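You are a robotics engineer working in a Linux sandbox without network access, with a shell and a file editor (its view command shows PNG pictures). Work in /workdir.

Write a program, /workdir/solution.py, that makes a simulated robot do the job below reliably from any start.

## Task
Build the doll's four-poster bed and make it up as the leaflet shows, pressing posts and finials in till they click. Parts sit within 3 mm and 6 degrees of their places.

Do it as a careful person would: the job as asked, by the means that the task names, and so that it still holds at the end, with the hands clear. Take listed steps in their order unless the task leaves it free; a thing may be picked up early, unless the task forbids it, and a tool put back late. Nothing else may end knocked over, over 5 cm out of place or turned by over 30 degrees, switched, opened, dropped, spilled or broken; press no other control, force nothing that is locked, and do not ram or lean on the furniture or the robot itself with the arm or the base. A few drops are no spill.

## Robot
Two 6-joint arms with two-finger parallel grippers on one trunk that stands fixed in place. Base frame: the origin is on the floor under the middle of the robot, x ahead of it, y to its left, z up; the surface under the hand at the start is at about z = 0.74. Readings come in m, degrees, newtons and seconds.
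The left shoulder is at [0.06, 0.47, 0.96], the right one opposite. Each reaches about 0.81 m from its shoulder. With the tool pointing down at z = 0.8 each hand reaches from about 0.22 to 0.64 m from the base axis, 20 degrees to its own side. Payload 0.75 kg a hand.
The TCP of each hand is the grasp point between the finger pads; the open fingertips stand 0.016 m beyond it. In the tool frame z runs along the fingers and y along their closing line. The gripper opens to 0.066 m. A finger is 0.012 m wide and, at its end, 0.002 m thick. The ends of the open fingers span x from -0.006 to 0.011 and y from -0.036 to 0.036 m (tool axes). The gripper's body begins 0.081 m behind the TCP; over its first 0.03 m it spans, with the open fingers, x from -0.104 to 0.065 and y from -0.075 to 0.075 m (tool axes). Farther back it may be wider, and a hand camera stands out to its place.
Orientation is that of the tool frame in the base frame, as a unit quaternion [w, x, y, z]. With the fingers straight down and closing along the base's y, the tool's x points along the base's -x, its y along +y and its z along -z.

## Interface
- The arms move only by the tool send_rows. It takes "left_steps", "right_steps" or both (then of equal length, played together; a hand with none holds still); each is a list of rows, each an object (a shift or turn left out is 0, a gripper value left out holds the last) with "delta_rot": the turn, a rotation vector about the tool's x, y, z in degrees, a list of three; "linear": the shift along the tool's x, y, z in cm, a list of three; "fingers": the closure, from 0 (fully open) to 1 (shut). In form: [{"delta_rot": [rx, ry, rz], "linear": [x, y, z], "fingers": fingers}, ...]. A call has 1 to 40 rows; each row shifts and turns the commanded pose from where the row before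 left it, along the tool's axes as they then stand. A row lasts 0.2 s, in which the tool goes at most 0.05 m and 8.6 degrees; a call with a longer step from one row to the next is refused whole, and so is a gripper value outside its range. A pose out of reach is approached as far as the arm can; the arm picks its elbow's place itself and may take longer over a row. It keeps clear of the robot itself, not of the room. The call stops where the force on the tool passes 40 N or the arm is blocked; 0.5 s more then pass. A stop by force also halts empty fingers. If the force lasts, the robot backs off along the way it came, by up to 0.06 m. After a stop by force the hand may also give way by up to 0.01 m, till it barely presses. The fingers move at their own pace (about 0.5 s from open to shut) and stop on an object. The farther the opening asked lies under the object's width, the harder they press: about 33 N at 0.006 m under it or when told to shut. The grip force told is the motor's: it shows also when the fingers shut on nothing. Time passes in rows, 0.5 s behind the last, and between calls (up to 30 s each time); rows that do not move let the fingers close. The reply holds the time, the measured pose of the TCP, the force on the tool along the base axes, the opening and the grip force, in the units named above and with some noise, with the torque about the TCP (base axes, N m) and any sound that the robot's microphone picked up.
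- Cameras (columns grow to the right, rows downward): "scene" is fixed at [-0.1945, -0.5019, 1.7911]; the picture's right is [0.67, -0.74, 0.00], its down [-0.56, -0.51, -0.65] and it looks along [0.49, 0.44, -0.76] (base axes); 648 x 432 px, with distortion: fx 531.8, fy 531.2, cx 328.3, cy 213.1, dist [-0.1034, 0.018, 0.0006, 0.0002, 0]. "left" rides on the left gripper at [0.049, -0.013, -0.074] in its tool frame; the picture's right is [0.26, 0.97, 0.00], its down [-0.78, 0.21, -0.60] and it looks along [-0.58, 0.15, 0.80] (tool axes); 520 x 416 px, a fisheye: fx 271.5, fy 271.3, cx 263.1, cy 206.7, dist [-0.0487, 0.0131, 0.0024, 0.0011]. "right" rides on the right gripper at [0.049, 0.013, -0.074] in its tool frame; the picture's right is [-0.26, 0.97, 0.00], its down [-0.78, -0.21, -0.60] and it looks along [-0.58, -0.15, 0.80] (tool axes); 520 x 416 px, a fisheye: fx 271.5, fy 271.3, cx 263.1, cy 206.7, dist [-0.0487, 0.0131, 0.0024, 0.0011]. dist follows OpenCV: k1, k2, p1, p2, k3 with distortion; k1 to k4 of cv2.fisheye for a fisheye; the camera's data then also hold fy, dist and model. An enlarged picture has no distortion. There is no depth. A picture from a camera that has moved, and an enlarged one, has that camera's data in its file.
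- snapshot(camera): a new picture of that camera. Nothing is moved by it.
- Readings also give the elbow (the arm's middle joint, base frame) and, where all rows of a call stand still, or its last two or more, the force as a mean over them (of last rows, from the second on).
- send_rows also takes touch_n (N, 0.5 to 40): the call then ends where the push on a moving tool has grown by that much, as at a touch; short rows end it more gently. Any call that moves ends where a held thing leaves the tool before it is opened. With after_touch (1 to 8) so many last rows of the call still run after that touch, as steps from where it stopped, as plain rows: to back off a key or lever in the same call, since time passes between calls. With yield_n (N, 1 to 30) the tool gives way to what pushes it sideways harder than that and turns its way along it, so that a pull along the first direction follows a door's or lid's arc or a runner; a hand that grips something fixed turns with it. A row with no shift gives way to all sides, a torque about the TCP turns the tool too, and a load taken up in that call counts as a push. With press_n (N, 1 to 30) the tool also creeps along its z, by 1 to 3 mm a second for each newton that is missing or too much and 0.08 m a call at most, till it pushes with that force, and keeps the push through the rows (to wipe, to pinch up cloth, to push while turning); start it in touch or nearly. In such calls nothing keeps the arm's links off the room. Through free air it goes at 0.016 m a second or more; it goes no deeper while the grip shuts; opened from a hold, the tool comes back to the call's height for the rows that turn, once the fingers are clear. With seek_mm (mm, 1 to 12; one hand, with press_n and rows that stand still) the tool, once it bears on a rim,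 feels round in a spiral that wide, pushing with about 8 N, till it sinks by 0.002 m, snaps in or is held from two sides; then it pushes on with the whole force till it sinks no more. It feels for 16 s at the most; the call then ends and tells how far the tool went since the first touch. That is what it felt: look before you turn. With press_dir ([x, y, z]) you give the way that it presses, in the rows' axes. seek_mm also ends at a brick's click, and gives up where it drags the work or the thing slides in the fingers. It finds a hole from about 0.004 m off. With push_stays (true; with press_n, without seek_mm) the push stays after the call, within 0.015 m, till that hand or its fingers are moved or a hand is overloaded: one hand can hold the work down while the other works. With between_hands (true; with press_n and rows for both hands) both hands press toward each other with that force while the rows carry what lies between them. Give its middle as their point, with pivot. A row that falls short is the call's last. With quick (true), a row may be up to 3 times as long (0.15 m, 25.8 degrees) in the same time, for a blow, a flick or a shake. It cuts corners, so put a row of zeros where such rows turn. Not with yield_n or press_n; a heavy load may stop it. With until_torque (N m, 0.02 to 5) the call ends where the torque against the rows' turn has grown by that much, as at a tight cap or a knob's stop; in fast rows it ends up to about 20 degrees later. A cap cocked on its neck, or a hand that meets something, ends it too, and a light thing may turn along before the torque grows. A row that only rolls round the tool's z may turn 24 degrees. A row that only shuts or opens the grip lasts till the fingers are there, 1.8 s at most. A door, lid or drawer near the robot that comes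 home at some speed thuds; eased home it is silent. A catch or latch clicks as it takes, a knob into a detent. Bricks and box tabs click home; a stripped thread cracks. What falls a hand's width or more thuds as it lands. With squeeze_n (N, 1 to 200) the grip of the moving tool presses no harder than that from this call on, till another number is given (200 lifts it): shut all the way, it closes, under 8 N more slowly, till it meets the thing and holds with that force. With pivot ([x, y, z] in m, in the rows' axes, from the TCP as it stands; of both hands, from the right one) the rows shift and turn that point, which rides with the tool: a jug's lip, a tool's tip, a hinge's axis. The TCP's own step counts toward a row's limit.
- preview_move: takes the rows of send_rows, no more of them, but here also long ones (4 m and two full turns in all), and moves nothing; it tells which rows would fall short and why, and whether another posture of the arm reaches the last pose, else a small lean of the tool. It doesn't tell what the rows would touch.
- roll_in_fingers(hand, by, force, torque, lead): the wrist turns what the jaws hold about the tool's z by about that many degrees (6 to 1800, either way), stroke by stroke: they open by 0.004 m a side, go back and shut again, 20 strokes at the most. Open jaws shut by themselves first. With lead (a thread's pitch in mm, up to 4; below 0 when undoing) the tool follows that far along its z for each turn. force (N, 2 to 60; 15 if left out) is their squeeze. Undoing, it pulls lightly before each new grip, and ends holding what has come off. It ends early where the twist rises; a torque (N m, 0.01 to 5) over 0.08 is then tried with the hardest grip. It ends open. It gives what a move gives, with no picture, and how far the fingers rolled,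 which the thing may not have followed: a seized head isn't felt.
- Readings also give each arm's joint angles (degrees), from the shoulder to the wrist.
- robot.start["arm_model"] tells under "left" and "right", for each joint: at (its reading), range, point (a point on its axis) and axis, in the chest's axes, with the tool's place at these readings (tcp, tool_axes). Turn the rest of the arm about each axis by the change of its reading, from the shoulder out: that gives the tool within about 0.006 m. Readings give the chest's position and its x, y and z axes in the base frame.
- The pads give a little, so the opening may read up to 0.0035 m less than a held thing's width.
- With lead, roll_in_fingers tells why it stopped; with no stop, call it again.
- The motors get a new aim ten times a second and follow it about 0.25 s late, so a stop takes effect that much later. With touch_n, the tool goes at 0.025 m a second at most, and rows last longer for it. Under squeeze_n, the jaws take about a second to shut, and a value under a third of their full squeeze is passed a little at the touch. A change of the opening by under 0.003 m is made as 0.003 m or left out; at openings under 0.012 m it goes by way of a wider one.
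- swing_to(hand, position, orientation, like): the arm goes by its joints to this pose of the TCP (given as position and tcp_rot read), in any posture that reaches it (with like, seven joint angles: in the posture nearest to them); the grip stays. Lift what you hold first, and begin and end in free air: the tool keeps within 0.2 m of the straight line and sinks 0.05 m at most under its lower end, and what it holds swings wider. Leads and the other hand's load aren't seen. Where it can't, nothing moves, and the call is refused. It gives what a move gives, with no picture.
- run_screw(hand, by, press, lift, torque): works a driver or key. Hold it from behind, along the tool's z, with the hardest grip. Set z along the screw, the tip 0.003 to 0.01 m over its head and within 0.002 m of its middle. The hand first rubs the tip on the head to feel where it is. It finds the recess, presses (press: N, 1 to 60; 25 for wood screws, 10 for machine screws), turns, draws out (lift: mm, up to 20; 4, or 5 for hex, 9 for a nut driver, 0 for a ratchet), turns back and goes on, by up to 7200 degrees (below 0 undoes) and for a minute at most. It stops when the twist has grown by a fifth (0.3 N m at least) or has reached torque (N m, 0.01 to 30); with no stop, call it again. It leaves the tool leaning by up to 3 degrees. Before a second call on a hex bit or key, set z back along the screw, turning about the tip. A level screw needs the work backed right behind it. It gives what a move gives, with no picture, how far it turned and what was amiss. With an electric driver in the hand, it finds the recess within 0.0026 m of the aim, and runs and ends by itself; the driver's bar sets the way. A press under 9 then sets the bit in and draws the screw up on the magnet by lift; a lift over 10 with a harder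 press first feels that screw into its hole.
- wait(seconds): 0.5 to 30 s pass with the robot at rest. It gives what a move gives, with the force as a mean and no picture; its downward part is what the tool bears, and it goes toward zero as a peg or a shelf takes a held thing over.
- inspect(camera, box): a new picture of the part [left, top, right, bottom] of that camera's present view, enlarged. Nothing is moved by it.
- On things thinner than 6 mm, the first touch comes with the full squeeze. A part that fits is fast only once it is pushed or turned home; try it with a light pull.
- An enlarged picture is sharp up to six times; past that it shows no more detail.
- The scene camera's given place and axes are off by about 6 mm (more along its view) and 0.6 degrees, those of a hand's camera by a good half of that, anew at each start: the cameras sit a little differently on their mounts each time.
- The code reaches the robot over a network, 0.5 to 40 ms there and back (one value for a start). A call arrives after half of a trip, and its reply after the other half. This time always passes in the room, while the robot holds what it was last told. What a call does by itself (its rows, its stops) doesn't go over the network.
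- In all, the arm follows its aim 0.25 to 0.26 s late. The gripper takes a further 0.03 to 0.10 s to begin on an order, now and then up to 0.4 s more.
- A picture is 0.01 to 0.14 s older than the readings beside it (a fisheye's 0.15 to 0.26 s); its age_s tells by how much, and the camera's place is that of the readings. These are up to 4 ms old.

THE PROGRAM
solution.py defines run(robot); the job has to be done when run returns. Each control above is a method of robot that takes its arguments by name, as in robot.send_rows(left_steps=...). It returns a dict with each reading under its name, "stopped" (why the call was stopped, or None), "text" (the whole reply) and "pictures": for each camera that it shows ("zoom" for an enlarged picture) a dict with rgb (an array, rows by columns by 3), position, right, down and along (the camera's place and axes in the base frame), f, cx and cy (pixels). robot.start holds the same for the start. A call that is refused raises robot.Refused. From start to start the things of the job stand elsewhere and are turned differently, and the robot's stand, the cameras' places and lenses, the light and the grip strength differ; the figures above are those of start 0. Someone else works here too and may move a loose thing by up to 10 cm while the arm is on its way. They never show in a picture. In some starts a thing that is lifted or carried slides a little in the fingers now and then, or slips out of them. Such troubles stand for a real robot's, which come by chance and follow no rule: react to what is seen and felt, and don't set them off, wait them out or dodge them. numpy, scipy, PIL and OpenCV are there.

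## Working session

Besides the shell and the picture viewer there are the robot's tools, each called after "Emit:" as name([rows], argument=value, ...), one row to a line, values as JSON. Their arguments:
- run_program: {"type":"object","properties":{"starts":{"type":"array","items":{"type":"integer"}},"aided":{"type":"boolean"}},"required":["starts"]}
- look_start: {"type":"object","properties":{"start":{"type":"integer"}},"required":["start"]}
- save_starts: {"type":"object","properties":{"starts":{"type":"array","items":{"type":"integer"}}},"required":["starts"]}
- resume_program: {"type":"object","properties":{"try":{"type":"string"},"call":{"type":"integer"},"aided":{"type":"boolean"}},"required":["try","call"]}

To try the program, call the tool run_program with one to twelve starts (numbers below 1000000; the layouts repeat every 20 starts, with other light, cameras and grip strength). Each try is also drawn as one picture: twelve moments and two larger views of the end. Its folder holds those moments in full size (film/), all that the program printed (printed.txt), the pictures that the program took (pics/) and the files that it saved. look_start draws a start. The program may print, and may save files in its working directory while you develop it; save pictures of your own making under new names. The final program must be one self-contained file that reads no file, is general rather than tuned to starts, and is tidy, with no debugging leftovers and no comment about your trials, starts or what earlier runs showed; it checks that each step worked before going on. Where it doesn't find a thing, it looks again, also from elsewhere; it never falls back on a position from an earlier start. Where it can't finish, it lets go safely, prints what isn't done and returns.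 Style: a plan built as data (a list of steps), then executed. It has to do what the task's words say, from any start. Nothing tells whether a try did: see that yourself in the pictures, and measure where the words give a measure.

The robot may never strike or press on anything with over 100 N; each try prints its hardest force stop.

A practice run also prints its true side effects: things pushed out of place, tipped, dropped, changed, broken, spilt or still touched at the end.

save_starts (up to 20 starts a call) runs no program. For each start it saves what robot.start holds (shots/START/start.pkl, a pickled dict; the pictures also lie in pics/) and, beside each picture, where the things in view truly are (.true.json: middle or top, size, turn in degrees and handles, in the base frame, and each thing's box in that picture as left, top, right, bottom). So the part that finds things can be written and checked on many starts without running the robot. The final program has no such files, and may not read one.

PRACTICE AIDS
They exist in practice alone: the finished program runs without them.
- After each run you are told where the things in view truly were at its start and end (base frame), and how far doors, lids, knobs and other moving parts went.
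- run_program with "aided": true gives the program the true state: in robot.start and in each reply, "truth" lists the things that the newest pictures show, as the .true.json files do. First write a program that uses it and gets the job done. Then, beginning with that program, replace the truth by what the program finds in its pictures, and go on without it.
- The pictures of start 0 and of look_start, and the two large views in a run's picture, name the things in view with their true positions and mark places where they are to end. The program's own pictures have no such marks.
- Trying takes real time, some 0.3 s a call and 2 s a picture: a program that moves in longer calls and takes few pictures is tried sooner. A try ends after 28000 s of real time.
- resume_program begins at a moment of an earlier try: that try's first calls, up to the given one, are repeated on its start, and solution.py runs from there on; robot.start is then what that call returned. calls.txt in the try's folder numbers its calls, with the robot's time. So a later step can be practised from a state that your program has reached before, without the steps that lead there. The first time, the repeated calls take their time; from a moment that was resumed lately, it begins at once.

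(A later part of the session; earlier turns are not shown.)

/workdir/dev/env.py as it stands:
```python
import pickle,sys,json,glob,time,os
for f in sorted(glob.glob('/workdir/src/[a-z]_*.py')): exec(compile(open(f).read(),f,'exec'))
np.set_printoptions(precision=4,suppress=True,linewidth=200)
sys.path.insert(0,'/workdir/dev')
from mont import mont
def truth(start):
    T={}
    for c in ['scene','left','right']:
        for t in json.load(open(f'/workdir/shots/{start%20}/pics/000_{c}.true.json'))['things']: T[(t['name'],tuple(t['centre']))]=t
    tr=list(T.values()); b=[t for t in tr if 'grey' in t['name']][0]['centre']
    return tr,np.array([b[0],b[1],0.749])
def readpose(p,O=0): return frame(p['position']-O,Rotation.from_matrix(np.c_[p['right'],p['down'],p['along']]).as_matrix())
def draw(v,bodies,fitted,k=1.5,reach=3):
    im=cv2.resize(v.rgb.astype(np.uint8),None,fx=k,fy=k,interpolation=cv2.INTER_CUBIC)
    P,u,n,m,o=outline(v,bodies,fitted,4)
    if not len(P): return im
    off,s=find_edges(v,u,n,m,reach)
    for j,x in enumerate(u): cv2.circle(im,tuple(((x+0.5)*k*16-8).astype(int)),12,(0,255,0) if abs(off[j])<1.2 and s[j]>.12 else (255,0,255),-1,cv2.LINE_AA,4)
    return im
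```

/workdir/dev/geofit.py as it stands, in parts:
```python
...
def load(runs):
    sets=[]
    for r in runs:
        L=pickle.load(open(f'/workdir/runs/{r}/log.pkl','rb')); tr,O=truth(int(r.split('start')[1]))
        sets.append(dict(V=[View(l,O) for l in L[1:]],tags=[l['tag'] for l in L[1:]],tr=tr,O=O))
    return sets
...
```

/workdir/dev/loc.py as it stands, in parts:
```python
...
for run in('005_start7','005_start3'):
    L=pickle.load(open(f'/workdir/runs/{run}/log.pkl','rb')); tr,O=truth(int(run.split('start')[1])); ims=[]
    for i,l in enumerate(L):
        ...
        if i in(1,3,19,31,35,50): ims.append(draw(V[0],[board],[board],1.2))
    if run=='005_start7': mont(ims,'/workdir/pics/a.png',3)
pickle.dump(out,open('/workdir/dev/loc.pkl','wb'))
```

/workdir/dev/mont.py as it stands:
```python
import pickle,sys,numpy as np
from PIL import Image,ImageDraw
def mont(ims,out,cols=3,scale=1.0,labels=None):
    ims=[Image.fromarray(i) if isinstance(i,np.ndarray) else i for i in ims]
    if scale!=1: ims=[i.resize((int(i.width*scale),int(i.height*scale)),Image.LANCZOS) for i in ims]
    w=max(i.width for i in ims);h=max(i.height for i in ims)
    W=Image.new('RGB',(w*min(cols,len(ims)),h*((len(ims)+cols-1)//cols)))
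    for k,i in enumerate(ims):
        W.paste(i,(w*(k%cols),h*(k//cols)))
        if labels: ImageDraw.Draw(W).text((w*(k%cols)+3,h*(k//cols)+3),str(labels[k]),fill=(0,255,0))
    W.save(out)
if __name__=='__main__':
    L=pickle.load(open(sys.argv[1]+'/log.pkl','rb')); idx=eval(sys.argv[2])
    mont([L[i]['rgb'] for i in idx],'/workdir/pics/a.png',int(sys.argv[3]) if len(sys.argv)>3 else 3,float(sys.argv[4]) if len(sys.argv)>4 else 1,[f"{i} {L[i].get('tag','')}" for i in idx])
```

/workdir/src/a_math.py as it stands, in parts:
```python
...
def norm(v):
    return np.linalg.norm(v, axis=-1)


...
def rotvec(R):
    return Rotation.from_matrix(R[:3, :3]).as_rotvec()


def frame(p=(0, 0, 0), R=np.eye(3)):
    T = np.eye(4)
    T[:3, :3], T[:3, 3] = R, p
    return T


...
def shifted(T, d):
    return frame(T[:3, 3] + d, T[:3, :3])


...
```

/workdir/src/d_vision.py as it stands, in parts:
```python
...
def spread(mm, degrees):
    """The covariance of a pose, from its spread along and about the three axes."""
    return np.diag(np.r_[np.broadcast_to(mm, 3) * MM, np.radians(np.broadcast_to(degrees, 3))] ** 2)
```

```bash
cd /workdir && cat > src/e_kin.py <<'EOF'


# ---------------------------------------------------------------- the arms' geometry
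# Joints: waist, shoulder, elbow, forearm roll, wrist pitch, wrist roll; in radians, about z or y of the link before.
HANDS = ("left", "right")
SHOULDERS = {"left": np.array([0.06, 0.47, 0.96]), "right": np.array([0.06, -0.47, 0.96])}
AXES = np.array([Z, Y, Y, Z, Y, Z])
LINKS = np.array([[0, 0, 0], [0.0595, 0, 0.3], [0, 0, 0.2], [0, 0, 0.1], [0, 0, 0.0697], [0, 0, 0.13]])
LIMITS = np.radians([[-170, 170], [-95, 67], [22, 170], [-165, 165], [-100, 120], [-168, 168]])
LINK_MASSES = np.array([0, 0.79, 0.32, 0.41, 0.12, 0.71])


def chain(hand, q):
    """The joints' points and axes, and the tool's pose, in the base frame."""
    p, R, points, axes = SHOULDERS[hand], np.eye(3), [], []
    for axis, link, c, s in zip(AXES, LINKS, np.cos(q), np.sin(q)):
        points.append(p)
        axes.append(R @ axis)
        R = R @ (np.array([[c, 0, s], [0, 1, 0], [-s, 0, c]]) if axis[1] else np.array([[c, -s, 0], [s, c, 0], [0, 0, 1]]))
        p = p + R @ link
    return np.array(points), np.array(axes), frame(p, R)


def tool_pose(hand, q):
    return chain(hand, q)[2]


def jacobian(hand, q):
    points, axes, tool = chain(hand, q)
    return np.r_[np.cross(axes, tool[:3, 3] - points).T, axes.T]


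def gravity_torques(hand, q):
    points, axes, tool = chain(hand, q)
    ends = np.r_[points[1:], [tool[:3, 3] - 0.04 * tool[:3, 2]]]
    middles = 0.35 * points + 0.65 * ends
    return np.array([axes[j] @ np.cross(LINK_MASSES[j:] @ (middles[j:] - points[j]), -9.81 * Z) for j in range(6)])


def joints_for(hand, T, bend=1):
    """The joint angles for a tool pose, with the wrist bent to this side (1 or -1); None if it is too far."""
    x, y, h = T[:3, 3] - (LINKS[4, 2] + LINKS[5, 2]) * T[:3, 2] - SHOULDERS[hand]
    upper, fore, kink = norm(LINKS[1]), LINKS[2, 2] + LINKS[3, 2], np.arctan2(LINKS[1, 0], LINKS[1, 2])
    cosine = (x * x + y * y + h * h - upper ** 2 - fore ** 2) / (2 * upper * fore)
    if abs(cosine) > 1:
        return None
    waist, fold = np.arctan2(y, x), np.arccos(cosine)
    lean = np.arctan2(np.hypot(x, y), h) - np.arctan2(fore * np.sin(fold), upper + fore * cosine)
    c, s, cw, sw = np.cos(lean + fold), np.sin(lean + fold), np.cos(waist), np.sin(waist)
    W = np.array([[c * cw, c * sw, -s], [-sw, cw, 0], [s * cw, s * sw, c]]) @ T[:3, :3]
    return np.array([waist, lean - kink, fold + kink, np.arctan2(bend * W[1, 2], bend * W[0, 2]),
                     bend * np.arccos(np.clip(W[2, 2], -1, 1)), np.arctan2(bend * W[2, 1], -bend * W[2, 0])])
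EOF
cat > dev/errfit.py <<'EOF'
exec(open('/workdir/dev/env.py').read())
o=pickle.load(open('/workdir/dev/loc.pkl','rb'))
for (run,h),D in o.items():
    sg=np.array([-1,1,1,-1,1,-1]) if h=='left' else np.ones(6)
    rows=[];ys=[];Ws=[]
    for q,Tt,Tr,cov,n,O in D:
        q=np.radians(q*sg); P,A,T=chain(h,q); c=Tr[:3,3]+O
        if not rows: print(np.degrees(joints_for(h,T)-q).round(3))
        J=np.r_[np.cross(A,c-P).T,A.T]; tau=gravity_torques(h,q)
        R=Tr[:3,:3]; M=np.block([[R,0*R],[0*R,R]]); B=np.eye(6); B[:3,3:]=np.cross(np.eye(3),c-SHOULDERS[h]).T
        rows.append(np.c_[J,J*tau,M,B]); ys.append(gap(Tr,Tt)); Ws.append(np.linalg.inv(cov+spread(0.3,0.05)))
    pr=np.r_[np.radians([2]*6),np.radians([.1,.5,.5,2,2,.1]),[.003]*3,np.radians([.4]*3),[.002]*3,np.radians([.05]*3)]
    H=np.diag(pr**-2.)+sum(a.T@W@a for a,W in zip(rows,Ws)); x=np.linalg.solve(H,sum(a.T@W@y for a,W,y in zip(rows,Ws,ys))); s=np.sqrt(np.diag(np.linalg.inv(H)))
    print(run,h,'off',np.degrees(x[:6]).round(2),'comp',np.degrees(x[6:12]).round(2),'+-',np.degrees(s[6:12]).round(2),'\n   mount',(x[12:15]*1e3).round(1),np.degrees(x[15:18]).round(2),'base',(x[18:21]*1e3).round(1),np.degrees(x[21:]).round(2))
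    r=np.array([y-a@x for a,y in zip(rows,ys)])*np.r_[[1e3]*3,[57.3]*3]; print('   rms',np.sqrt((r**2).mean(0)).round(2),'max',np.abs(r).max(0).round(2))
    if h=='right' and run[-1]=='7':
        for d,e in zip(D,r): print(d[0],e.round(1))
EOF
python3 dev/errfit.py
```

```text
[-0. -0.  0. -0. -0. -0.]
005_start7 left off [-0.12  0.82  0.12 -0.5   1.15 -2.2 ] comp [ 0.   -0.01 -0.22 -0.15 -0.17  0.  ] +- [0.1  0.01 0.04 0.09 0.08 0.1 ] 
   mount [-5.1  0.2 -6.2] [-0.35  0.18  0.04] base [4.1 7.5 3.5] [ 0.04  0.06 -0.  ]
   rms [1.03 1.06 1.38 0.24 0.3  0.22] max [2.07 3.49 2.36 0.8  0.81 0.6 ]
[-0.  0. -0. -0.  0. -0.]
005_start7 right off [-0.77  0.45  0.02  1.36  0.49 -1.6 ] comp [ 0.   -0.01 -0.11 -0.22  0.37 -0.  ] +- [0.1  0.01 0.05 0.15 0.11 0.1 ] 
   mount [-2.6 -3.4  0. ] [0.02 0.39 0.27] base [-1.1 -0.   0.2] [-0.09 -0.08 -0.  ]
   rms [0.8  0.63 0.72 0.23 0.31 0.28] max [2.99 1.29 1.56 0.72 1.09 0.95]
[ 32.6  52.3  16.9  -1.6 121.3 -22.9] [ 0.3  0.5 -1.1 -0.2  0.4 -0.2]
[47.5 48.7 41.5 -9.3 94.9 63.2] [-0.1 -0.2  1.  -0.1  0.4  0.4]
[33.9 41.2 54.7  5.6 94.  28. ] [ 0.1  0.5  0.2 -0.3 -0.2 -0.1]
[ 36.6  57.2  19.7   4.1 114.8  31.2] [-0.3  0.3 -0.8 -0.4  0.4  0.1]
[35.9 30.7 65.7 11.7 91.5 35.3] [ 0.6  0.2  1.3 -0.2  0.   0.2]
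[ 37.7  -7.8 133.6  -3.3  31.4  15.7] [ 0.6 -0.3 -0.8  0.1  0.1 -0.1]
[ 11.4   2.4 133.4  34.4  36.6 -66.3] [-0.2  0.7  0.1 -0.1 -0.2 -0.2]
[ 36.3   7.7 120.8  14.8  30.   48.5] [-0.5 -1.  -0.2  0.2 -0.1  0.2]
[ 35.3  59.3  25.3   6.7 110.8  38.9] [-3.   0.2 -0.8  0.7 -1.1 -0.9]
[ 25.4  28.5  78.5  13.9  72.9 -37.9] [ 0.   0.9  0.9 -0.1 -0.  -0.1]
[ 43.8  13.9 106.6  -6.6  51.1  71.8] [ 0.1 -1.   0.1  0.  -0.1  0.3]
[ 35.5   3.3 124.3  23.1  33.5 -13. ] [ 0.3 -0.2 -0.  -0.1 -0.1 -0.1]
[ 15.6  10.2 127.8  49.1  29.  -61. ] [-0.6  0.3  0.4 -0.1  0.2  0. ]
[ 26.5  11.6 105.1   7.9  67.2  -5.5] [-0.5  0.4 -0.9  0.2 -0.2 -0.1]
[ 54.1   8.2 104.3  -9.5  60.4  17.4] [-1.1 -1.1 -0.5  0.1  0.   0. ]
[38.2 27.1 87.   6.7 67.5 45.6] [-0.6 -0.8  0.5 -0.2 -0.1  0.3]
[51.7 13.9 94.1 -0.7 62.9 58.9] [-0.2 -0.2 -0.2  0.   0.1  0. ]
[ 19.5  40.8  68.7  14.2  83.6 -24.2] [-1.   1.3  1.6 -0.1 -0.  -0.4]
[45.  26.8 86.7  1.2 64.9 60.8] [-0.4 -0.3  0.6  0.   0.1  0.2]
[ 39.2  28.6  85.7   7.7  61.9 -12.4] [-0.2  0.2  0.5 -0.1 -0.1 -0.1]
[ 48.5  23.9  97.9 -17.2  56.8  70.9] [ 0.  -0.2  0.2  0.2  0.   0.3]
[38.6 38.3 69.2  4.5 82.6 15.8] [-0.5 -0.6 -0.5 -0.1 -0.4 -0. ]
[ 0. -0.  0. -0. -0. -0.]
005_start3 left off [ 1.06  0.32 -0.81 -2.31 -0.56 -1.42] comp [ 0.   -0.07  0.26  0.43 -0.13 -0.  ] +- [0.1  0.01 0.04 0.11 0.08 0.1 ] 
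   mount [-0.8 -1.6  0.7] [-0.26  0.   -0.09] base [-2.4 -0.2  0.1] [ 0.17 -0.11  0.  ]
   rms [0.61 0.95 1.02 0.23 0.21 0.26] max [1.51 2.18 3.65 0.56 0.54 0.67]
[ 0.  0. -0.  0.  0. -0.]
005_start3 right off [-0.34  0.85  2.69 -0.07  2.53 -1.14] comp [ 0.    0.09 -1.4  -1.5   1.42  0.  ] +- [0.1  0.01 0.05 0.16 0.12 0.1 ] 
   mount [-0.2 -2.1  1.6] [0.08 0.   0.04] base [-0.9 -4.8 -2.4] [-0.52 -0.35 -0.  ]
   rms [1.55 2.4  3.56 0.45 0.78 0.34] max [2.79 4.38 9.69 1.04 2.43 0.98]
```

```bash
cd /workdir && cat > dev/build.sh <<'EOF'
#!/bin/bash
# usage: build.sh [experiment files...]  -> solution.py
cd /workdir
cat src/[a-z]_*.py > solution.py
for f in "$@"; do echo >> solution.py; cat "$f" >> solution.py; done
python3 -m py_compile solution.py && wc -l solution.py
EOF
chmod +x dev/build.sh
cat > dev/x1.py <<'EOF'
import pickle
SG={'left':np.array([-1,1,1,-1,1,-1]),'right':np.ones(6)}
def rpose(r,h):
    w=r[h+'_tcp_rot']; return frame(r[h+'_position'],Rotation.from_quat([*w[1:],w[0]]).as_matrix())
def row(A,B):
    D=inv(A)@B; return dict(linear=(100*D[:3,3]).tolist(),delta_rot=np.degrees(rotvec(D)).tolist())
def swing(robot,h,q):
    T=tool_pose(h,q); x=Rotation.from_matrix(T[:3,:3]).as_quat(); d=np.degrees(q)*SG[h]
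    return robot.swing_to(hand=h,position=T[:3,3].tolist(),orientation=[float(x[3]),*map(float,x[:3])],like=[float(v) for v in np.insert(d,2,0)])
def run(robot):
    log=[]
    def rec(tag,h,c,r): log.append((tag,h,c.copy(),{k:v for k,v in r.items() if k!='pictures'}))
    for h,q0 in (('right',np.radians([35,45,45,10,50,10.])),('left',np.radians([-20,5,100,-10,70,20.]))):
        r=swing(robot,h,q0); rec('swing',h,q0,r); c=q0.copy()
        for j in range(6):
            amp=[.1,.3,.15,.5,.4,.5][j]
            for k in [1,2,3,4,5,6,4,2,0,-2,-3,-4,-5,-6,-3,0]:
                c2=q0.copy(); c2[j]+=np.radians(amp*k)
                r=robot.send_rows(**{h+'_steps':[row(tool_pose(h,c),tool_pose(h,c2)),{},{},{}]}); c=c2; rec(('step',j,k),h,c,r)
        c2=q0+np.radians([0,.8,0,0,0,0]); r=robot.send_rows(**{h+'_steps':[row(tool_pose(h,c),tool_pose(h,c2)),{},{},{}]}); rec('off',h,c2,r)
        for k in range(3):
            r=robot.wait(seconds=3); rec('wait',h,c2,r)
        q=joints_for(h,rpose(r,h)); r=swing(robot,h,q); rec('resync',h,q,r); print(r['text'])
        r=robot.wait(seconds=3); rec('wait',h,q,r)
    pickle.dump(log,open('log.pkl','wb'))
EOF
dev/build.sh dev/x1.py
```

```text
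515 solution.py
```

Emit:
run_program(starts=[1,4])

```text
start 1: the program ran to its end; ended at 292 s after 206 calls; force stops 0; side effects: none; picture: runs/007_start1/film.png
truly, at the start (base frame, m): linen trundle middle [0.334, 0.065, 0.758], turned 4.0 degrees; headboard middle [0.34, 0.205, 0.777], turned -90.0 degrees; footboard middle [0.34, -0.165, 0.766], turned -90.0 degrees; striped mattress middle [0.449, 0.213, 0.758], turned -5.0 degrees; patchwork quilt middle [0.573, 0.326, 0.753], turned -23.0 degrees; bed pillow middle [0.283, 0.302, 0.753], turned -65.0 degrees; canopy frame middle [0.44, -0.21, 0.757], turned -90.0 degrees; bed post middle [0.545, -0.145, 0.808], turned -90.0 degrees; bed post middle [0.545, -0.203, 0.808], turned -90.0 degrees; bed post middle [0.545, -0.261, 0.808], turned -90.0 degrees; bed post middle [0.545, -0.319, 0.808], turned -90.0 degrees; brass finial middle [0.56, 0.161, 0.755], turned 71.0 degrees; brass finial middle [0.278, 0.154, 0.746], turned 175.0 degrees; brass finial middle [0.367, -0.296, 0.755], turned 178.0 degrees; brass finial middle [0.363, -0.258, 0.755], turned -26.0 degrees; grey project board middle [0.45, 0.02, 0.751], turned -90.0 degrees
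truly, at the end (base frame, m): linen trundle middle [0.334, 0.065, 0.758], turned 4.0 degrees; headboard middle [0.34, 0.205, 0.777], turned -90.0 degrees; footboard middle [0.34, -0.165, 0.766], turned -90.0 degrees; striped mattress middle [0.449, 0.213, 0.758], turned -5.0 degrees; patchwork quilt middle [0.573, 0.326, 0.753], turned -23.0 degrees; bed pillow middle [0.283, 0.302, 0.753], turned -65.0 degrees; canopy frame middle [0.44, -0.21, 0.757], turned -90.0 degrees; bed post middle [0.545, -0.145, 0.808], turned -90.0 degrees; bed post middle [0.545, -0.203, 0.808], turned -90.0 degrees; bed post middle [0.545, -0.261, 0.808], turned -90.0 degrees; bed post middle [0.545, -0.319, 0.808], turned -90.0 degrees; brass finial middle [0.56, 0.161, 0.755], turned 71.0 degrees; brass finial middle [0.278, 0.154, 0.746], turned 175.0 degrees; brass finial middle [0.367, -0.296, 0.755], turned 178.0 degrees; brass finial middle [0.363, -0.258, 0.755], turned -26.0 degrees; bed leaflet middle [0.748, -0.027, 0.873], turned -90.0 degrees
time: 142.5
left_position: [0.3247, 0.1386, 1.0274]
left_tcp_rot: [-0.005, 0.002, 1.0, 0.007]
left_ft_force: [0.4, 0.1, 0.0]
left_torque: [0.02, 0.01, 0.03]
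left_width: 0.066
left_grip_force: 0.0
left_joint angles: [51.4, 13.5, 0.0, 78.6, 0.0, 89.0, 51.2]
left_elbow: [0.14, 0.3701, 1.238]
right_position: [0.6018, -0.0582, 0.9487]
right_tcp_rot: [0.263, -0.175, 0.928, 0.196]
right_ft_force: [0.1, -0.5, 0.7]
right_torque: [0.04, -0.05, -0.03]
right_width: 0.066
right_grip_force: 0.1
right_joint angles: [35.0, 46.9, 0.0, 46.1, 10.0, 49.8, 9.7]
right_elbow: [0.273, -0.321, 1.1212]
chest position: [-0.0001, 0.0, 0.96]
chest axes: [[1.0, 0.0, 0.0], [0.0, 1.0, 0.0], [0.0, 0.0, 1.0]]
time: 288.6
left_position: [0.4161, 0.306, 0.9662]
left_tcp_rot: [0.026, 0.314, 0.946, -0.083]
left_ft_force: [-0.1, -0.8, 2.1]
left_torque: [-0.06, 0.03, 0.03]
left_width: 0.066
left_grip_force: 0.0
left_joint angles: [19.9, 6.5, 0.0, 100.6, 10.1, 70.0, -20.0]
left_elbow: [0.1479, 0.438, 1.251]
right_position: [0.601, -0.0594, 0.938]
right_tcp_rot: [0.255, -0.175, 0.931, 0.192]
right_ft_force: [0.5, 0.9, -0.3]
right_torque: [-0.01, -0.01, -0.01]
right_width: 0.066
right_grip_force: 0.0
right_joint angles: [35.0, 47.6, 0.0, 46.3, 9.9, 50.0, 9.7]
right_elbow: [0.2749, -0.3201, 1.1179]
chest position: [-0.0001, 0.0, 0.96]
chest axes: [[1.0, 0.0, 0.0], [0.0, 1.0, 0.0], [0.0, 0.0, 1.0]]

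start 4: the program ran to its end; ended at 290 s after 206 calls; force stops 0; side effects: none; picture: runs/007_start4/film.png
truly, at the start (base frame, m): linen trundle middle [0.403, 0.048, 0.758], turned -170.0 degrees; headboard middle [0.39, 0.205, 0.777], turned -90.0 degrees; footboard middle [0.39, -0.165, 0.766], turned -90.0 degrees; striped mattress middle [0.47, 0.225, 0.758], turned -90.0 degrees; patchwork quilt middle [0.663, 0.311, 0.753], turned 14.0 degrees; bed pillow middle [0.338, 0.256, 0.755], turned -111.0 degrees; canopy frame middle [0.49, -0.21, 0.757], turned -90.0 degrees; bed post middle [0.595, -0.145, 0.808], turned -90.0 degrees; bed post middle [0.595, -0.203, 0.808], turned -90.0 degrees; bed post middle [0.595, -0.261, 0.808], turned -90.0 degrees; bed post middle [0.595, -0.319, 0.808], turned -90.0 degrees; brass finial middle [0.415, 0.403, 0.755], turned 115.0 degrees; brass finial middle [0.535, 0.343, 0.755], turned 0.0 degrees; brass finial middle [0.377, -0.118, 0.755], turned -149.0 degrees; brass finial middle [0.409, -0.248, 0.755], turned -103.0 degrees; grey project board middle [0.5, 0.02, 0.751], turned -90.0 degrees
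truly, at the end (base frame, m): linen trundle middle [0.403, 0.048, 0.758], turned -170.0 degrees; headboard middle [0.39, 0.205, 0.777], turned -90.0 degrees; footboard middle [0.39, -0.165, 0.766], turned -90.0 degrees; striped mattress middle [0.47, 0.225, 0.758], turned -90.0 degrees; patchwork quilt middle [0.663, 0.311, 0.753], turned 14.0 degrees; bed pillow middle [0.338, 0.256, 0.755], turned -111.0 degrees; canopy frame middle [0.49, -0.21, 0.757], turned -90.0 degrees; bed post middle [0.595, -0.145, 0.808], turned -90.0 degrees; bed post middle [0.595, -0.203, 0.808], turned -90.0 degrees; bed post middle [0.595, -0.319, 0.808], turned -90.0 degrees; brass finial middle [0.415, 0.403, 0.755], turned 115.0 degrees; brass finial middle [0.535, 0.343, 0.755], turned 0.0 degrees; brass finial middle [0.377, -0.118, 0.755], turned -149.0 degrees; bed frame middle [0.554, 0.02, 0.774], turned -90.0 degrees; bed leaflet middle [0.8, -0.015, 0.873], turned -88.0 degrees; grey project board middle [0.5, 0.02, 0.751], turned -90.0 degrees
time: 141.5
left_position: [0.3745, 0.1854, 0.9881]
left_tcp_rot: [-0.009, 0.001, 1.0, 0.008]
left_ft_force: [-0.7, -0.8, -0.8]
left_torque: [0.01, 0.01, -0.02]
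left_width: 0.066
left_grip_force: 0.1
left_joint angles: [42.1, 14.6, 0.0, 84.6, 0.0, 82.3, 42.0]
left_elbow: [0.159, 0.381, 1.2349]
right_position: [0.6011, -0.0586, 0.9455]
right_tcp_rot: [0.259, -0.175, 0.93, 0.194]
right_ft_force: [0.8, 0.7, 1.2]
right_torque: [0.05, 0.03, 0.02]
right_width: 0.066
right_grip_force: 0.0
right_joint angles: [35.0, 47.1, 0.0, 46.1, 10.0, 50.2, 9.8]
right_elbow: [0.273, -0.3209, 1.1201]
chest position: [0.0, 0.0001, 0.9599]
chest axes: [[1.0, 0.0, 0.0], [0.0, 1.0, 0.0], [0.0, 0.0, 1.0]]
time: 286.7
left_position: [0.4158, 0.3062, 0.9654]
left_tcp_rot: [0.022, 0.314, 0.945, -0.083]
left_ft_force: [0.5, -0.6, 1.2]
left_torque: [-0.03, 0.01, -0.01]
left_width: 0.066
left_grip_force: 0.1
left_joint angles: [20.0, 6.7, 0.0, 100.5, 9.9, 70.3, -20.0]
left_elbow: [0.1481, 0.438, 1.2511]
right_position: [0.6, -0.0598, 0.9355]
right_tcp_rot: [0.251, -0.174, 0.933, 0.191]
right_ft_force: [0.1, 0.8, -0.2]
right_torque: [0.01, 0.01, 0.02]
right_width: 0.066
right_grip_force: 0.0
right_joint angles: [35.0, 47.7, 0.0, 46.5, 10.0, 50.2, 9.8]
right_elbow: [0.2752, -0.32, 1.118]
chest position: [0.0, 0.0001, 0.9599]
chest axes: [[1.0, 0.0, 0.0], [0.0, 1.0, 0.0], [0.0, 0.0, 1.0]]
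```

```bash
cd /workdir && cat > dev/a1.py <<'EOF'
exec(open('/workdir/dev/env.py').read())
import matplotlib; matplotlib.use('Agg'); import matplotlib.pyplot as plt
def rpose(r,h):
    w=r[h+'_tcp_rot']; return frame(r[h+'_position'],Rotation.from_quat([*w[1:],w[0]]).as_matrix())
fig,ax=plt.subplots(4,6,figsize=(18,10))
for run in('007_start1','007_start4'):
  L=pickle.load(open(f'runs/{run}/log.pkl','rb'))
  for hi,h in enumerate(('right','left')):
    for j in range(6):
        D=[]
        for tag,hh,c,r in L:
            if hh==h and tag[0]=='step' and tag[1]==j:
                q=joints_for(h,rpose(r,h)); tau=jacobian(h,q).T@np.r_[r[h+'_ft_force'],r[h+'_torque']]
                D.append((np.degrees(c[j]),np.degrees(q[j]),tau[j]))
        D=np.array(D); c0=D[-1,0]
        ax[2*hi,j].plot(D[:,0]-c0,D[:,1]-c0,'.-'); ax[2*hi,j].grid(True); ax[2*hi+1,j].plot(D[:,0]-D[:,1],D[:,2],'.'); ax[2*hi+1,j].grid(True)
        print(run[-1],h,j,'K Nm/deg',np.polyfit(D[:,0]-D[:,1],D[:,2],1).round(2),'band',(D[:,0]-D[:,1])[[5,13]].round(2))
    for tag,hh,c,r in L:
        if hh==h and tag[0]!='step': print('  ',tag,np.degrees(c-joints_for(h,rpose(r,h))).round(2),r[h+'_ft_force'],r['time'])
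plt.tight_layout(); plt.savefig('pics/a.png',dpi=80)
EOF
python3 dev/a1.py
```

```text
Traceback (most recent call last):
  File "/workdir/dev/a1.py", line 2, in <module>
    import matplotlib; matplotlib.use('Agg'); import matplotlib.pyplot as plt
    ^^^^^^^^^^^^^^^^^
ModuleNotFoundError: No module named 'matplotlib'
```

View /workdir/pics/a.png

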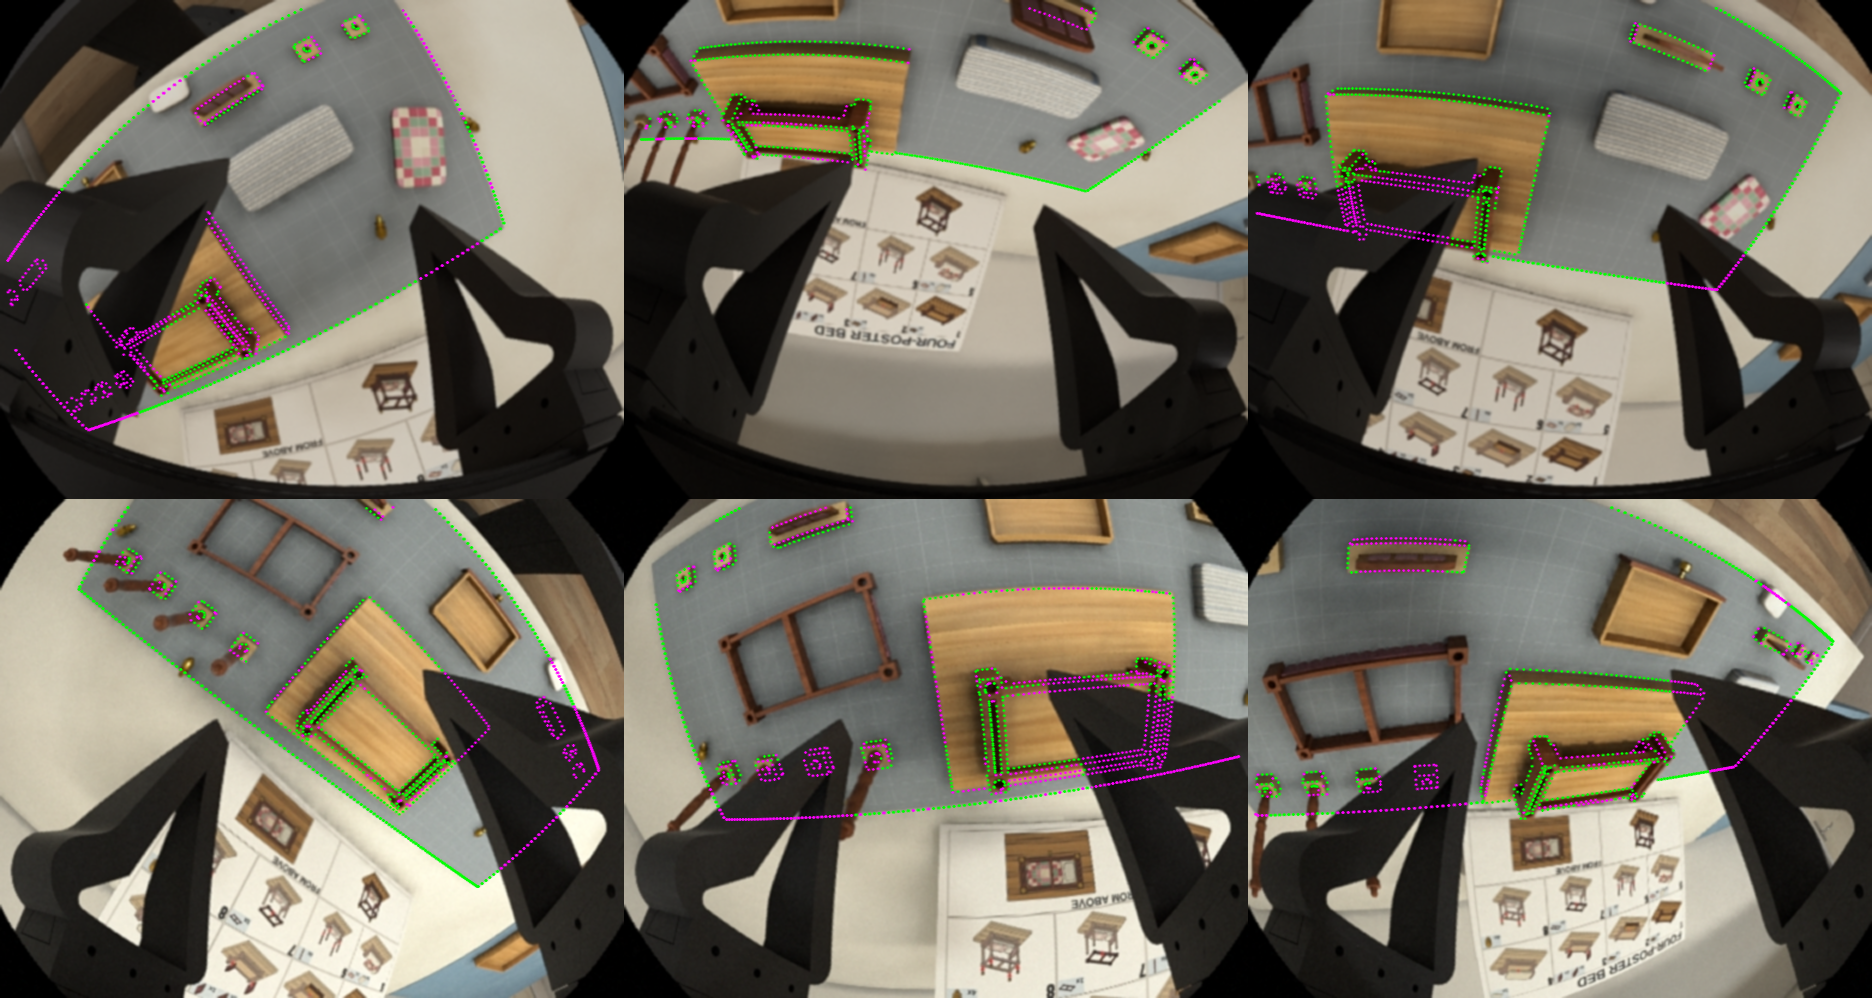

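```bash
cd /workdir && cat > dev/a1.py <<'EOF'
exec(open('/workdir/dev/env.py').read())
def rpose(r,h):
    w=r[h+'_tcp_rot']; return frame(r[h+'_position'],Rotation.from_quat([*w[1:],w[0]]).as_matrix())
for run in('007_start1','007_start4'):
  L=pickle.load(open(f'runs/{run}/log.pkl','rb'))
  for hi,h in enumerate(('right','left')):
    for j in range(6):
        D=[]
        for tag,hh,c,r in L:
            if hh==h and tag[0]=='step' and tag[1]==j:
                q=joints_for(h,rpose(r,h)); tau=jacobian(h,q).T@np.r_[r[h+'_ft_force'],r[h+'_torque']]
                D.append((np.degrees(c[j]),np.degrees(q[j]),tau[j]))
        D=np.array(D); c0=D[-1,0]
        if run[-1]=='1' and h=='right': print('     c',(D[:,0]-c0).round(2)); 
        print(run[-1],h[0],j,(D[:,1]-c0).round(2),'K',np.polyfit(D[:,0]-D[:,1],D[:,2],1).round(2))
    for tag,hh,c,r in L:
        if hh==h and tag[0]!='step' and run[-1]=='1': print('  ',tag,np.degrees(c-joints_for(h,rpose(r,h))).round(2),r[h+'_ft_force'],r['time'])
EOF
python3 dev/a1.py
```

```text
     c [ 0.1  0.2  0.3  0.4  0.5  0.6  0.4  0.2  0.  -0.2 -0.3 -0.4 -0.5 -0.6 -0.3  0. ]
1 r 0 [ 0.01  0.03  0.04  0.05  0.07  0.22  0.22  0.25  0.24  0.2   0.01  0.   -0.18 -0.23 -0.26 -0.19] K [-0.12  0.23]
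     c [ 0.3  0.6  0.9  1.2  1.5  1.8  1.2  0.6  0.  -0.6 -0.9 -1.2 -1.5 -1.8 -0.9  0. ]
1 r 1 [1.   1.04 1.37 1.71 2.08 2.39 2.39 2.44 2.31 1.92 1.32 0.72 0.56 0.48 0.41 0.37] K [-0.34 -0.25]
     c [ 0.15  0.3   0.45  0.6   0.75  0.9   0.6   0.3   0.   -0.3  -0.45 -0.6  -0.75 -0.9  -0.45  0.  ]
1 r 2 [ 1.52  1.6   2.02  1.62  1.56  1.75  1.41  1.6   0.93  0.89  0.44  0.35  0.29 -0.22  0.16  0.41] K [-0.24  0.29]
     c [ 0.5  1.   1.5  2.   2.5  3.   2.   1.   0.  -1.  -1.5 -2.  -2.5 -3.  -1.5  0. ]
1 r 3 [ 0.75  1.24  1.25  1.97  2.39  2.97  2.1   1.43  0.28 -0.79 -1.27 -1.61 -2.4  -2.87 -1.38  0.13] K [0.22 0.07]
     c [ 0.4  0.8  1.2  1.6  2.   2.4  1.6  0.8  0.  -0.8 -1.2 -1.6 -2.  -2.4 -1.2  0. ]
1 r 4 [ 0.14  0.34  1.71  1.53  2.07  1.93  2.26  0.62  0.48 -0.43 -1.59 -1.09 -1.77 -1.88 -1.55 -0.55] K [-0.88  0.04]
     c [ 0.5  1.   1.5  2.   2.5  3.   2.   1.   0.  -1.  -1.5 -2.  -2.5 -3.  -1.5  0. ]
1 r 5 [ 0.27  0.97  1.31  1.85  2.36  2.71  2.44  0.97  0.08 -0.98 -1.36 -1.79 -2.22 -2.61 -1.66 -0.63] K [-0.1  0. ]
   swing [-0.03 -0.69 -0.79  0.19 -0.94 -0.43] [-4.4, -3.0, -0.3] 1.6
   off [-0.02 -0.29 -1.09  0.1   0.55  0.23] [-0.6, 0.0, 0.8] 131.2
   wait [-0.01 -0.32 -1.19  0.02  0.57  0.29] [0.5, -0.4, -0.4] 134.7
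   wait [ 0.03 -0.45 -1.14 -0.05  0.5   0.33] [-1.2, -1.1, 2.0] 138.3
   wait [ 0.02 -0.54 -1.02 -0.05  0.4   0.19] [-1.6, -1.8, 0.2] 141.8
   resync [-0.03 -0.5  -0.26  0.01 -0.05  0.09] [0.1, -0.5, 0.7] 142.5
   wait [-0.01 -0.74 -0.2  -0.02 -0.25  0.1 ] [-0.8, -1.3, 0.5] 146.1
1 l 0 [-0.19 -0.02  0.09  0.09  0.23  0.25  0.25  0.25  0.22  0.19 -0.1  -0.1  -0.15 -0.19 -0.19 -0.18] K [-0.45  0.  ]
1 l 1 [ 1.2   1.18  1.23  1.7   1.79  2.24  2.23  2.13  1.37  0.95  0.48  0.43  0.2  -0.29 -0.26  0.37] K [-0.37 -0.27]
1 l 2 [ 0.45  0.48  0.88  0.96  0.96  1.13  1.18  1.06  0.86  0.55  0.32 -0.02 -0.03 -0.26 -0.22  0.33] K [-1.97 -0.67]
1 l 3 [ 0.49  0.73  1.43  2.16  2.53  2.77  2.16  1.31  0.35 -0.63 -1.22 -1.83 -1.95 -2.8  -1.59 -0.01] K [-0.07  0.02]
1 l 4 [ 0.26  0.69  1.18  1.5   1.8   2.38  1.63  1.52  0.49 -0.57 -0.68 -1.6  -1.84 -2.08 -1.24 -0.  ] K [-0.35  0.  ]
1 l 5 [ 0.69  0.52  0.81  1.7   2.49  2.9   2.15  1.43  0.86 -0.11 -0.81 -1.47 -1.97 -2.58 -1.56 -0.41] K [-0.05 -0.01]
   swing [ 0.2  -1.42 -0.18 -0.24 -0.02  0.4 ] [3.2, -0.7, -0.6] 147.7
   off [-0.07 -0.28 -0.57  0.04  0.09  0.  ] [-0.6, 0.3, 0.5] 277.3
   wait [-0.07 -0.29 -0.59  0.04  0.13 -0.01] [-0.7, -0.2, 0.1] 280.8
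   wait [-0.07 -0.37 -0.52  0.04  0.02  0.  ] [-0.5, 0.2, -0.4] 284.4
   wait [-0.06 -0.35 -0.61  0.04  0.09 -0.  ] [-0.4, 0.0, 0.4] 287.9
   resync [ 0.   -0.3  -0.12  0.01  0.06 -0.  ] [-0.1, -0.8, 2.1] 288.6
   wait [-0.02 -0.41 -0.08  0.01  0.02 -0.03] [-0.4, -0.3, 1.2] 292.2
4 r 0 [-0.1  -0.    0.1   0.11  0.13  0.35  0.37  0.36  0.36  0.1  -0.07 -0.01 -0.3  -0.36 -0.37 -0.36] K [0.2  0.12]
4 r 1 [0.92 1.05 1.23 1.83 1.82 1.92 1.98 1.93 1.91 1.6  1.55 1.27 0.6  0.55 0.56 0.4 ] K [-0.18 -0.13]
4 r 2 [1.21 1.16 1.14 1.57 1.98 2.43 2.15 1.61 1.16 1.02 1.02 1.   0.98 0.91 0.51 0.72] K [-0.66 -0.48]
4 r 3 [ 0.38  1.    1.33  2.05  2.6   3.03  2.31  1.24  0.33 -0.89 -1.26 -1.67 -2.4  -2.91 -1.52 -0.13] K [-0.14 -0.02]
4 r 4 [-0.21  0.22  0.36  1.37  2.    2.45  1.8   1.01  0.26 -1.11 -1.16 -1.5  -2.11 -2.11 -1.62 -0.02] K [-0.93  0.18]
4 r 5 [ 0.2   0.36  0.95  1.6   2.12  2.32  2.18  1.15  0.18 -0.66 -0.96 -2.01 -2.35 -2.6  -1.96  0.08] K [-0.09 -0.  ]
4 l 0 [-0.09 -0.09 -0.07 -0.02  0.1   0.2   0.21  0.15  0.22  0.18  0.16  0.16  0.06 -0.09 -0.03 -0.09] K [0.05 0.02]
4 l 1 [ 1.16  1.17  1.12  1.78  1.92  2.05  1.95  1.96  1.43  1.04  0.34  0.16 -0.18 -0.28 -0.25  0.32] K [-0.26 -0.16]
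4 l 2 [ 0.33  0.67  0.68  0.85  1.22  1.39  1.39  1.19  0.78  0.37  0.26 -0.03 -0.1  -0.23 -0.06  0.17] K [-2.02 -0.81]
4 l 3 [ 0.73  0.83  1.56  1.79  2.41  2.77  2.16  1.2   0.23 -0.74 -1.24 -1.59 -2.3  -2.93 -1.96 -0.26] K [-0.1  -0.02]
4 l 4 [ 0.4   0.83  1.31  1.35  1.61  2.34  1.65  1.21  0.32 -0.65 -0.88 -1.57 -1.77 -2.29 -0.98  0.04] K [-0.34 -0.05]
4 l 5 [ 0.45  0.95  1.33  1.71  2.46  2.83  2.81  1.26  0.66 -0.34 -0.99 -1.55 -2.02 -2.66 -1.52 -0.13] K [-0.07 -0.01]
```

```bash
cd /workdir && cat > dev/a1.py <<'EOF'
exec(open('/workdir/dev/env.py').read())
def rpose(r,h):
    w=r[h+'_tcp_rot']; return frame(r[h+'_position'],Rotation.from_quat([*w[1:],w[0]]).as_matrix())
L=pickle.load(open(f'runs/007_start1/log.pkl','rb'))
for tag,h,c,r in L:
    if tag[0]=='step' and (h,tag[1]) in(('right',5),('left',1)):
        T=rpose(r,h); q=joints_for(h,T); g=gap(tool_pose(h,c),T); tau=jacobian(h,q).T@np.r_[r[h+'_ft_force'],r[h+'_torque']]
        print(h[0],tag[1:],'cart',(g[:3]*1e3).round(1),np.degrees(g[3:]).round(1),'q-c',np.degrees(q-c).round(2),'tau',tau[:3].round(1),r[h+'_joint angles'][:4], r['time'])
print(L[5][3]['text'].split('\n')[-3:])
EOF
python3 dev/a1.py
```

```text
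r (5, 1) cart [ -2.3  -2.8 -22. ] [-1.5  1.8  0.1] q-c [-0.06  1.03  1.32 -0.09 -0.01 -0.23] tau [-0.1  1.   1.1] [35.0, 46.1, 0.0, 46.2] 109.8
r (5, 2) cart [ -2.3  -2.7 -21.8] [-1.5  1.7 -0. ] q-c [-0.02  0.96  1.42 -0.23 -0.15 -0.03] tau [ 0.2 -0.1  0.1] [35.0, 46.1, 0.0, 46.2] 111.2
r (5, 3) cart [ -2.2  -2.6 -21.7] [-1.5  1.7  0.1] q-c [-0.03  1.02  1.3  -0.18 -0.07 -0.19] tau [-0.3 -0.2  0.3] [35.0, 46.1, 0.0, 46.1] 112.5
r (5, 4) cart [ -2.2  -2.5 -21.5] [-1.6  1.7  0.1] q-c [-0.02  1.06  1.17 -0.22  0.05 -0.15] tau [0.2 0.2 0.3] [35.0, 46.1, 0.0, 46.1] 113.8
r (5, 5) cart [ -2.1  -2.4 -21.2] [-1.5  1.6  0.1] q-c [ 0.    1.01  1.24 -0.28 -0.08 -0.14] tau [0.2 0.9 0.7] [35.0, 46.1, 0.0, 46.1] 115.2
r (5, 6) cart [ -1.8  -1.9 -20.8] [-1.3  1.5  0.2] q-c [-0.02  1.02  1.25 -0.05 -0.28 -0.29] tau [-0.1 -0.6 -0.5] [35.0, 46.1, 0.0, 46.1] 116.5
r (5, 4) cart [ -2.1  -2.2 -21. ] [-1.2  1.8 -0.4] q-c [-0.    1.    1.26 -0.19 -0.14  0.44] tau [-0.3  0.1  0.2] [35.0, 46.1, 0.0, 46.1] 117.8
r (5, 2) cart [ -2.1  -1.4 -20.6] [-1.1  1.7 -0. ] q-c [-0.01  1.1   1.04  0.1  -0.07 -0.03] tau [ 0.1 -0.1 -0. ] [35.0, 46.1, 0.0, 46.1] 119.2
r (5, 0) cart [ -2.4  -1.6 -20.8] [-1.1  1.9 -0.1] q-c [-0.02  1.04  1.17  0.14 -0.08  0.08] tau [-0.2  0.2  0.2] [35.0, 46.1, 0.0, 46.1] 120.5
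r (5, -2) cart [ -1.8  -1.5 -20.4] [-1.1  1.6 -0.1] q-c [-0.    1.03  1.17 -0.02 -0.28  0.02] tau [0.1 0.1 0.1] [35.0, 46.1, 0.0, 46.1] 121.9
r (5, -3) cart [ -2.4  -1.8 -20.7] [-1.1  1.9 -0.1] q-c [-0.03  1.08  1.04  0.08  0.1   0.14] tau [0.2 0.7 1.1] [35.0, 46.1, 0.0, 46.1] 123.2
r (5, -4) cart [ -1.3  -1.2 -19.9] [-0.9  1.6 -0.2] q-c [-0.02  1.11  1.    0.07 -0.31  0.21] tau [ 0.2 -0.8 -0.8] [35.0, 46.1, 0.0, 46.0] 124.5
r (5, -5) cart [ -1.3  -1.3 -20. ] [-1.   1.6 -0.3] q-c [-0.    1.09  1.03 -0.06 -0.33  0.28] tau [-0.9  0.1  0.3] [35.0, 46.1, 0.0, 46.0] 125.9
r (5, -6) cart [ -2.1  -1.5 -20.2] [-1.1  1.8 -0.3] q-c [ 0.03  1.06  1.03 -0.13 -0.05  0.39] tau [ 0.5 -0.2  0.6] [35.0, 46.1, 0.0, 46.0] 127.2
r (5, -3) cart [ -0.6  -1.4 -18.5] [-1.2  1.1  0.1] q-c [-0.01  1.09  0.8  -0.2  -0.28 -0.16] tau [-0.7 -0.3 -0.4] [35.0, 46.1, 0.0, 45.8] 128.5
r (5, 0) cart [ -2.2  -1.4 -18.1] [-1.4  1.4  0.5] q-c [-0.01  1.06  0.62  0.02  0.4  -0.63] tau [0.3 0.5 1.1] [35.0, 46.1, 0.0, 45.6] 129.9
l (1, 1) cart [-1.8 -0.5 -7.7] [ 0.4  1.2 -0.3] q-c [-0.14  0.9   0.29 -0.03  0.06  0.12] tau [ 0.2 -0.2  0. ] [20.2, 6.2, 0.0, 100.2] 170.4
l (1, 2) cart [-2.4 -0.4 -6. ] [ 0.3  1.  -0.3] q-c [-0.16  0.58  0.39 -0.03  0.09  0.11] tau [ 0.2 -0.1 -0.1] [20.1, 6.2, 0.0, 100.3] 171.8
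l (1, 3) cart [-1.8 -0.3 -4.2] [ 0.2  0.6 -0.3] q-c [-0.11  0.33  0.36 -0.04 -0.04  0.18] tau [ 0.2 -0.1  0.2] [20.1, 6.2, 0.0, 100.3] 173.1
l (1, 4) cart [-2.9  0.1 -5.2] [ 0.4  1.1 -0.3] q-c [-0.11  0.5   0.33 -0.03  0.33  0.14] tau [-0.2  0.3  0.7] [20.1, 6.7, 0.0, 100.4] 174.4
l (1, 5) cart [-1.9 -0.3 -3.7] [ 0.2  0.6 -0.3] q-c [-0.12  0.29  0.34 -0.05  0.    0.22] tau [-0.  -0.2  0.1] [20.1, 6.7, 0.0, 100.4] 175.8
l (1, 6) cart [-3.  -0.  -5.6] [ 0.4  0.9 -0.3] q-c [-0.18  0.44  0.49  0.06  0.08  0.12] tau [-0.1 -0.5  0.2] [20.1, 7.3, 0.0, 100.4] 177.1
l (1, 4) cart [-2.9  0.1 -9.6] [ 0.6  1.5 -0.3] q-c [-0.16  1.03  0.48  0.06  0.1   0.13] tau [-0.6  0.3  0.2] [20.1, 7.3, 0.0, 100.4] 178.4
l (1, 2) cart [ -2.4   0.3 -12.7] [ 0.7  2.  -0.2] q-c [-0.05  1.53  0.43 -0.06  0.15  0.16] tau [-0.5  0.1 -0.5] [20.1, 7.1, 0.0, 100.4] 179.8
l (1, 0) cart [ -1.8   0.1 -11.5] [ 0.7  1.6 -0.1] q-c [-0.13  1.37  0.4   0.09  0.   -0.01] tau [ 0.1  0.3 -0.4] [20.1, 6.4, 0.0, 100.4] 181.1
l (1, -2) cart [ -2.8   0.5 -13.3] [ 0.7  2.1 -0.3] q-c [-0.05  1.55  0.5  -0.03  0.23  0.2 ] tau [ 0.2  0.3 -0.1] [20.1, 6.0, 0.0, 100.4] 182.4
l (1, -3) cart [ -1.1  -0.1 -11.6] [ 0.6  1.5 -0.2] q-c [-0.06  1.38  0.42 -0.02 -0.14  0.17] tau [ 0.2  0.2 -0.3] [20.1, 5.5, 0.0, 100.4] 183.8
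l (1, -4) cart [ -1.7   0.3 -13. ] [ 0.7  2.  -0.1] q-c [-0.04  1.63  0.32 -0.    0.22  0.04] tau [-0.2  0.2 -0.3] [20.1, 5.4, 0.0, 100.3] 185.1
l (1, -5) cart [ -2.9   0.4 -13.4] [ 0.9  2.4 -0.2] q-c [-0.07  1.7   0.31  0.02  0.58  0.05] tau [0.1 0.6 0.5] [20.1, 5.2, 0.0, 100.3] 186.5
l (1, -6) cart [ -1.5   0.2 -12.5] [ 0.7  1.8 -0.3] q-c [-0.06  1.51  0.39  0.01  0.08  0.19] tau [ 0.3  0.2 -0.4] [20.1, 4.7, 0.0, 100.3] 187.8
l (1, -3) cart [-2.5  0.5 -6.4] [ 0.5  1.2 -0.3] q-c [-0.05  0.64  0.36  0.02  0.31  0.17] tau [-0.5 -0.1  0.3] [20.1, 4.7, 0.0, 100.4] 189.1
l (1, 0) cart [-2.6  0.6 -4.9] [ 0.3  0.9 -0.2] q-c [-0.04  0.37  0.44 -0.01  0.17  0.15] tau [-0.2 -0.   0.5] [20.1, 5.4, 0.0, 100.4] 190.5
["right joints allow a turn about the tool's z of: [160.0, -180.0]", 'chest position: [-0.0001, 0.0, 0.96]', 'chest axes: [[1.0, 0.0, 0.0], [0.0, 1.0, 0.0], [0.0, 0.0, 1.0]]']
```

```bash
cd /workdir && cat > dev/xb.py <<'EOF'
import pickle
np.set_printoptions(precision=4,suppress=True,linewidth=200)
SG={'left':np.array([-1,1,1,-1,1,-1]),'right':np.ones(6)}
def rpose(r,h):
    w=r[h+'_tcp_rot']; return frame(r[h+'_position'],Rotation.from_quat([*w[1:],w[0]]).as_matrix())
def rq(r,h): return np.radians(np.delete(r[h+'_joint angles'],2))*SG[h]
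def row(A,B):
    D=inv(A)@B; return dict(linear=(100*D[:3,3]).tolist(),delta_rot=np.degrees(rotvec(D)).tolist())
def swing(robot,h,q):
    T=tool_pose(h,q); x=Rotation.from_matrix(T[:3,:3]).as_quat(); d=np.degrees(q)*SG[h]
    return robot.swing_to(hand=h,position=T[:3,3].tolist(),orientation=[float(x[3]),*map(float,x[:3])],like=[float(v) for v in np.insert(d,2,0)])
EOF
cat > dev/x1.py <<'EOF'
def run(robot):
    h='right'; q0=np.radians([35,30,70,10,60,10.]); C=tool_pose(h,q0)
    def rec(tag,r):
        g=gap(C,rpose(r,h)); print(tag,(g[:3]*1e3).round(1),np.degrees(rq(r,h)-joints_for(h,C)).round(1),r[h+'_ft_force'],r['time'])
    rec('swing',swing(robot,h,q0))
    for k in range(5): rec('still1',robot.send_rows(right_steps=[{}]))
    for k in range(3): rec('still10',robot.send_rows(right_steps=[{}]*10))
    for k in range(3): rec('wait',robot.wait(seconds=2))
    for k in range(6):
        C2=shifted(C,[0,0,-1e-5]); r=robot.send_rows(right_steps=[row(C,C2)]); C=C2; rec('tiny',r)
    for k in range(8):
        C2=shifted(C,[0,0,-2e-3]); r=robot.send_rows(right_steps=[row(C,C2)]); C=C2; rec('2mm',r)
    for k in range(8):
        C2=shifted(C,[0,0,-2e-3]); r=robot.send_rows(right_steps=[row(C,shifted(C,[0,0,-4e-4]))]*5); C=C2; rec('5x.4',r)
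    for k in range(6):
        C2=shifted(C,[0,0,-2e-3]); r=robot.send_rows(right_steps=[row(C,C2)],touch_n=10); C=C2; rec('touch',r)
    for k in range(3):
        r=robot.send_rows(left_steps=[dict(linear=[0,0,.2])]); rec('other',r)
    rec('wait',robot.wait(seconds=20)); rec('wait',robot.wait(seconds=20))
EOF
dev/build.sh dev/xb.py dev/x1.py
```

```text
521 solution.py
```

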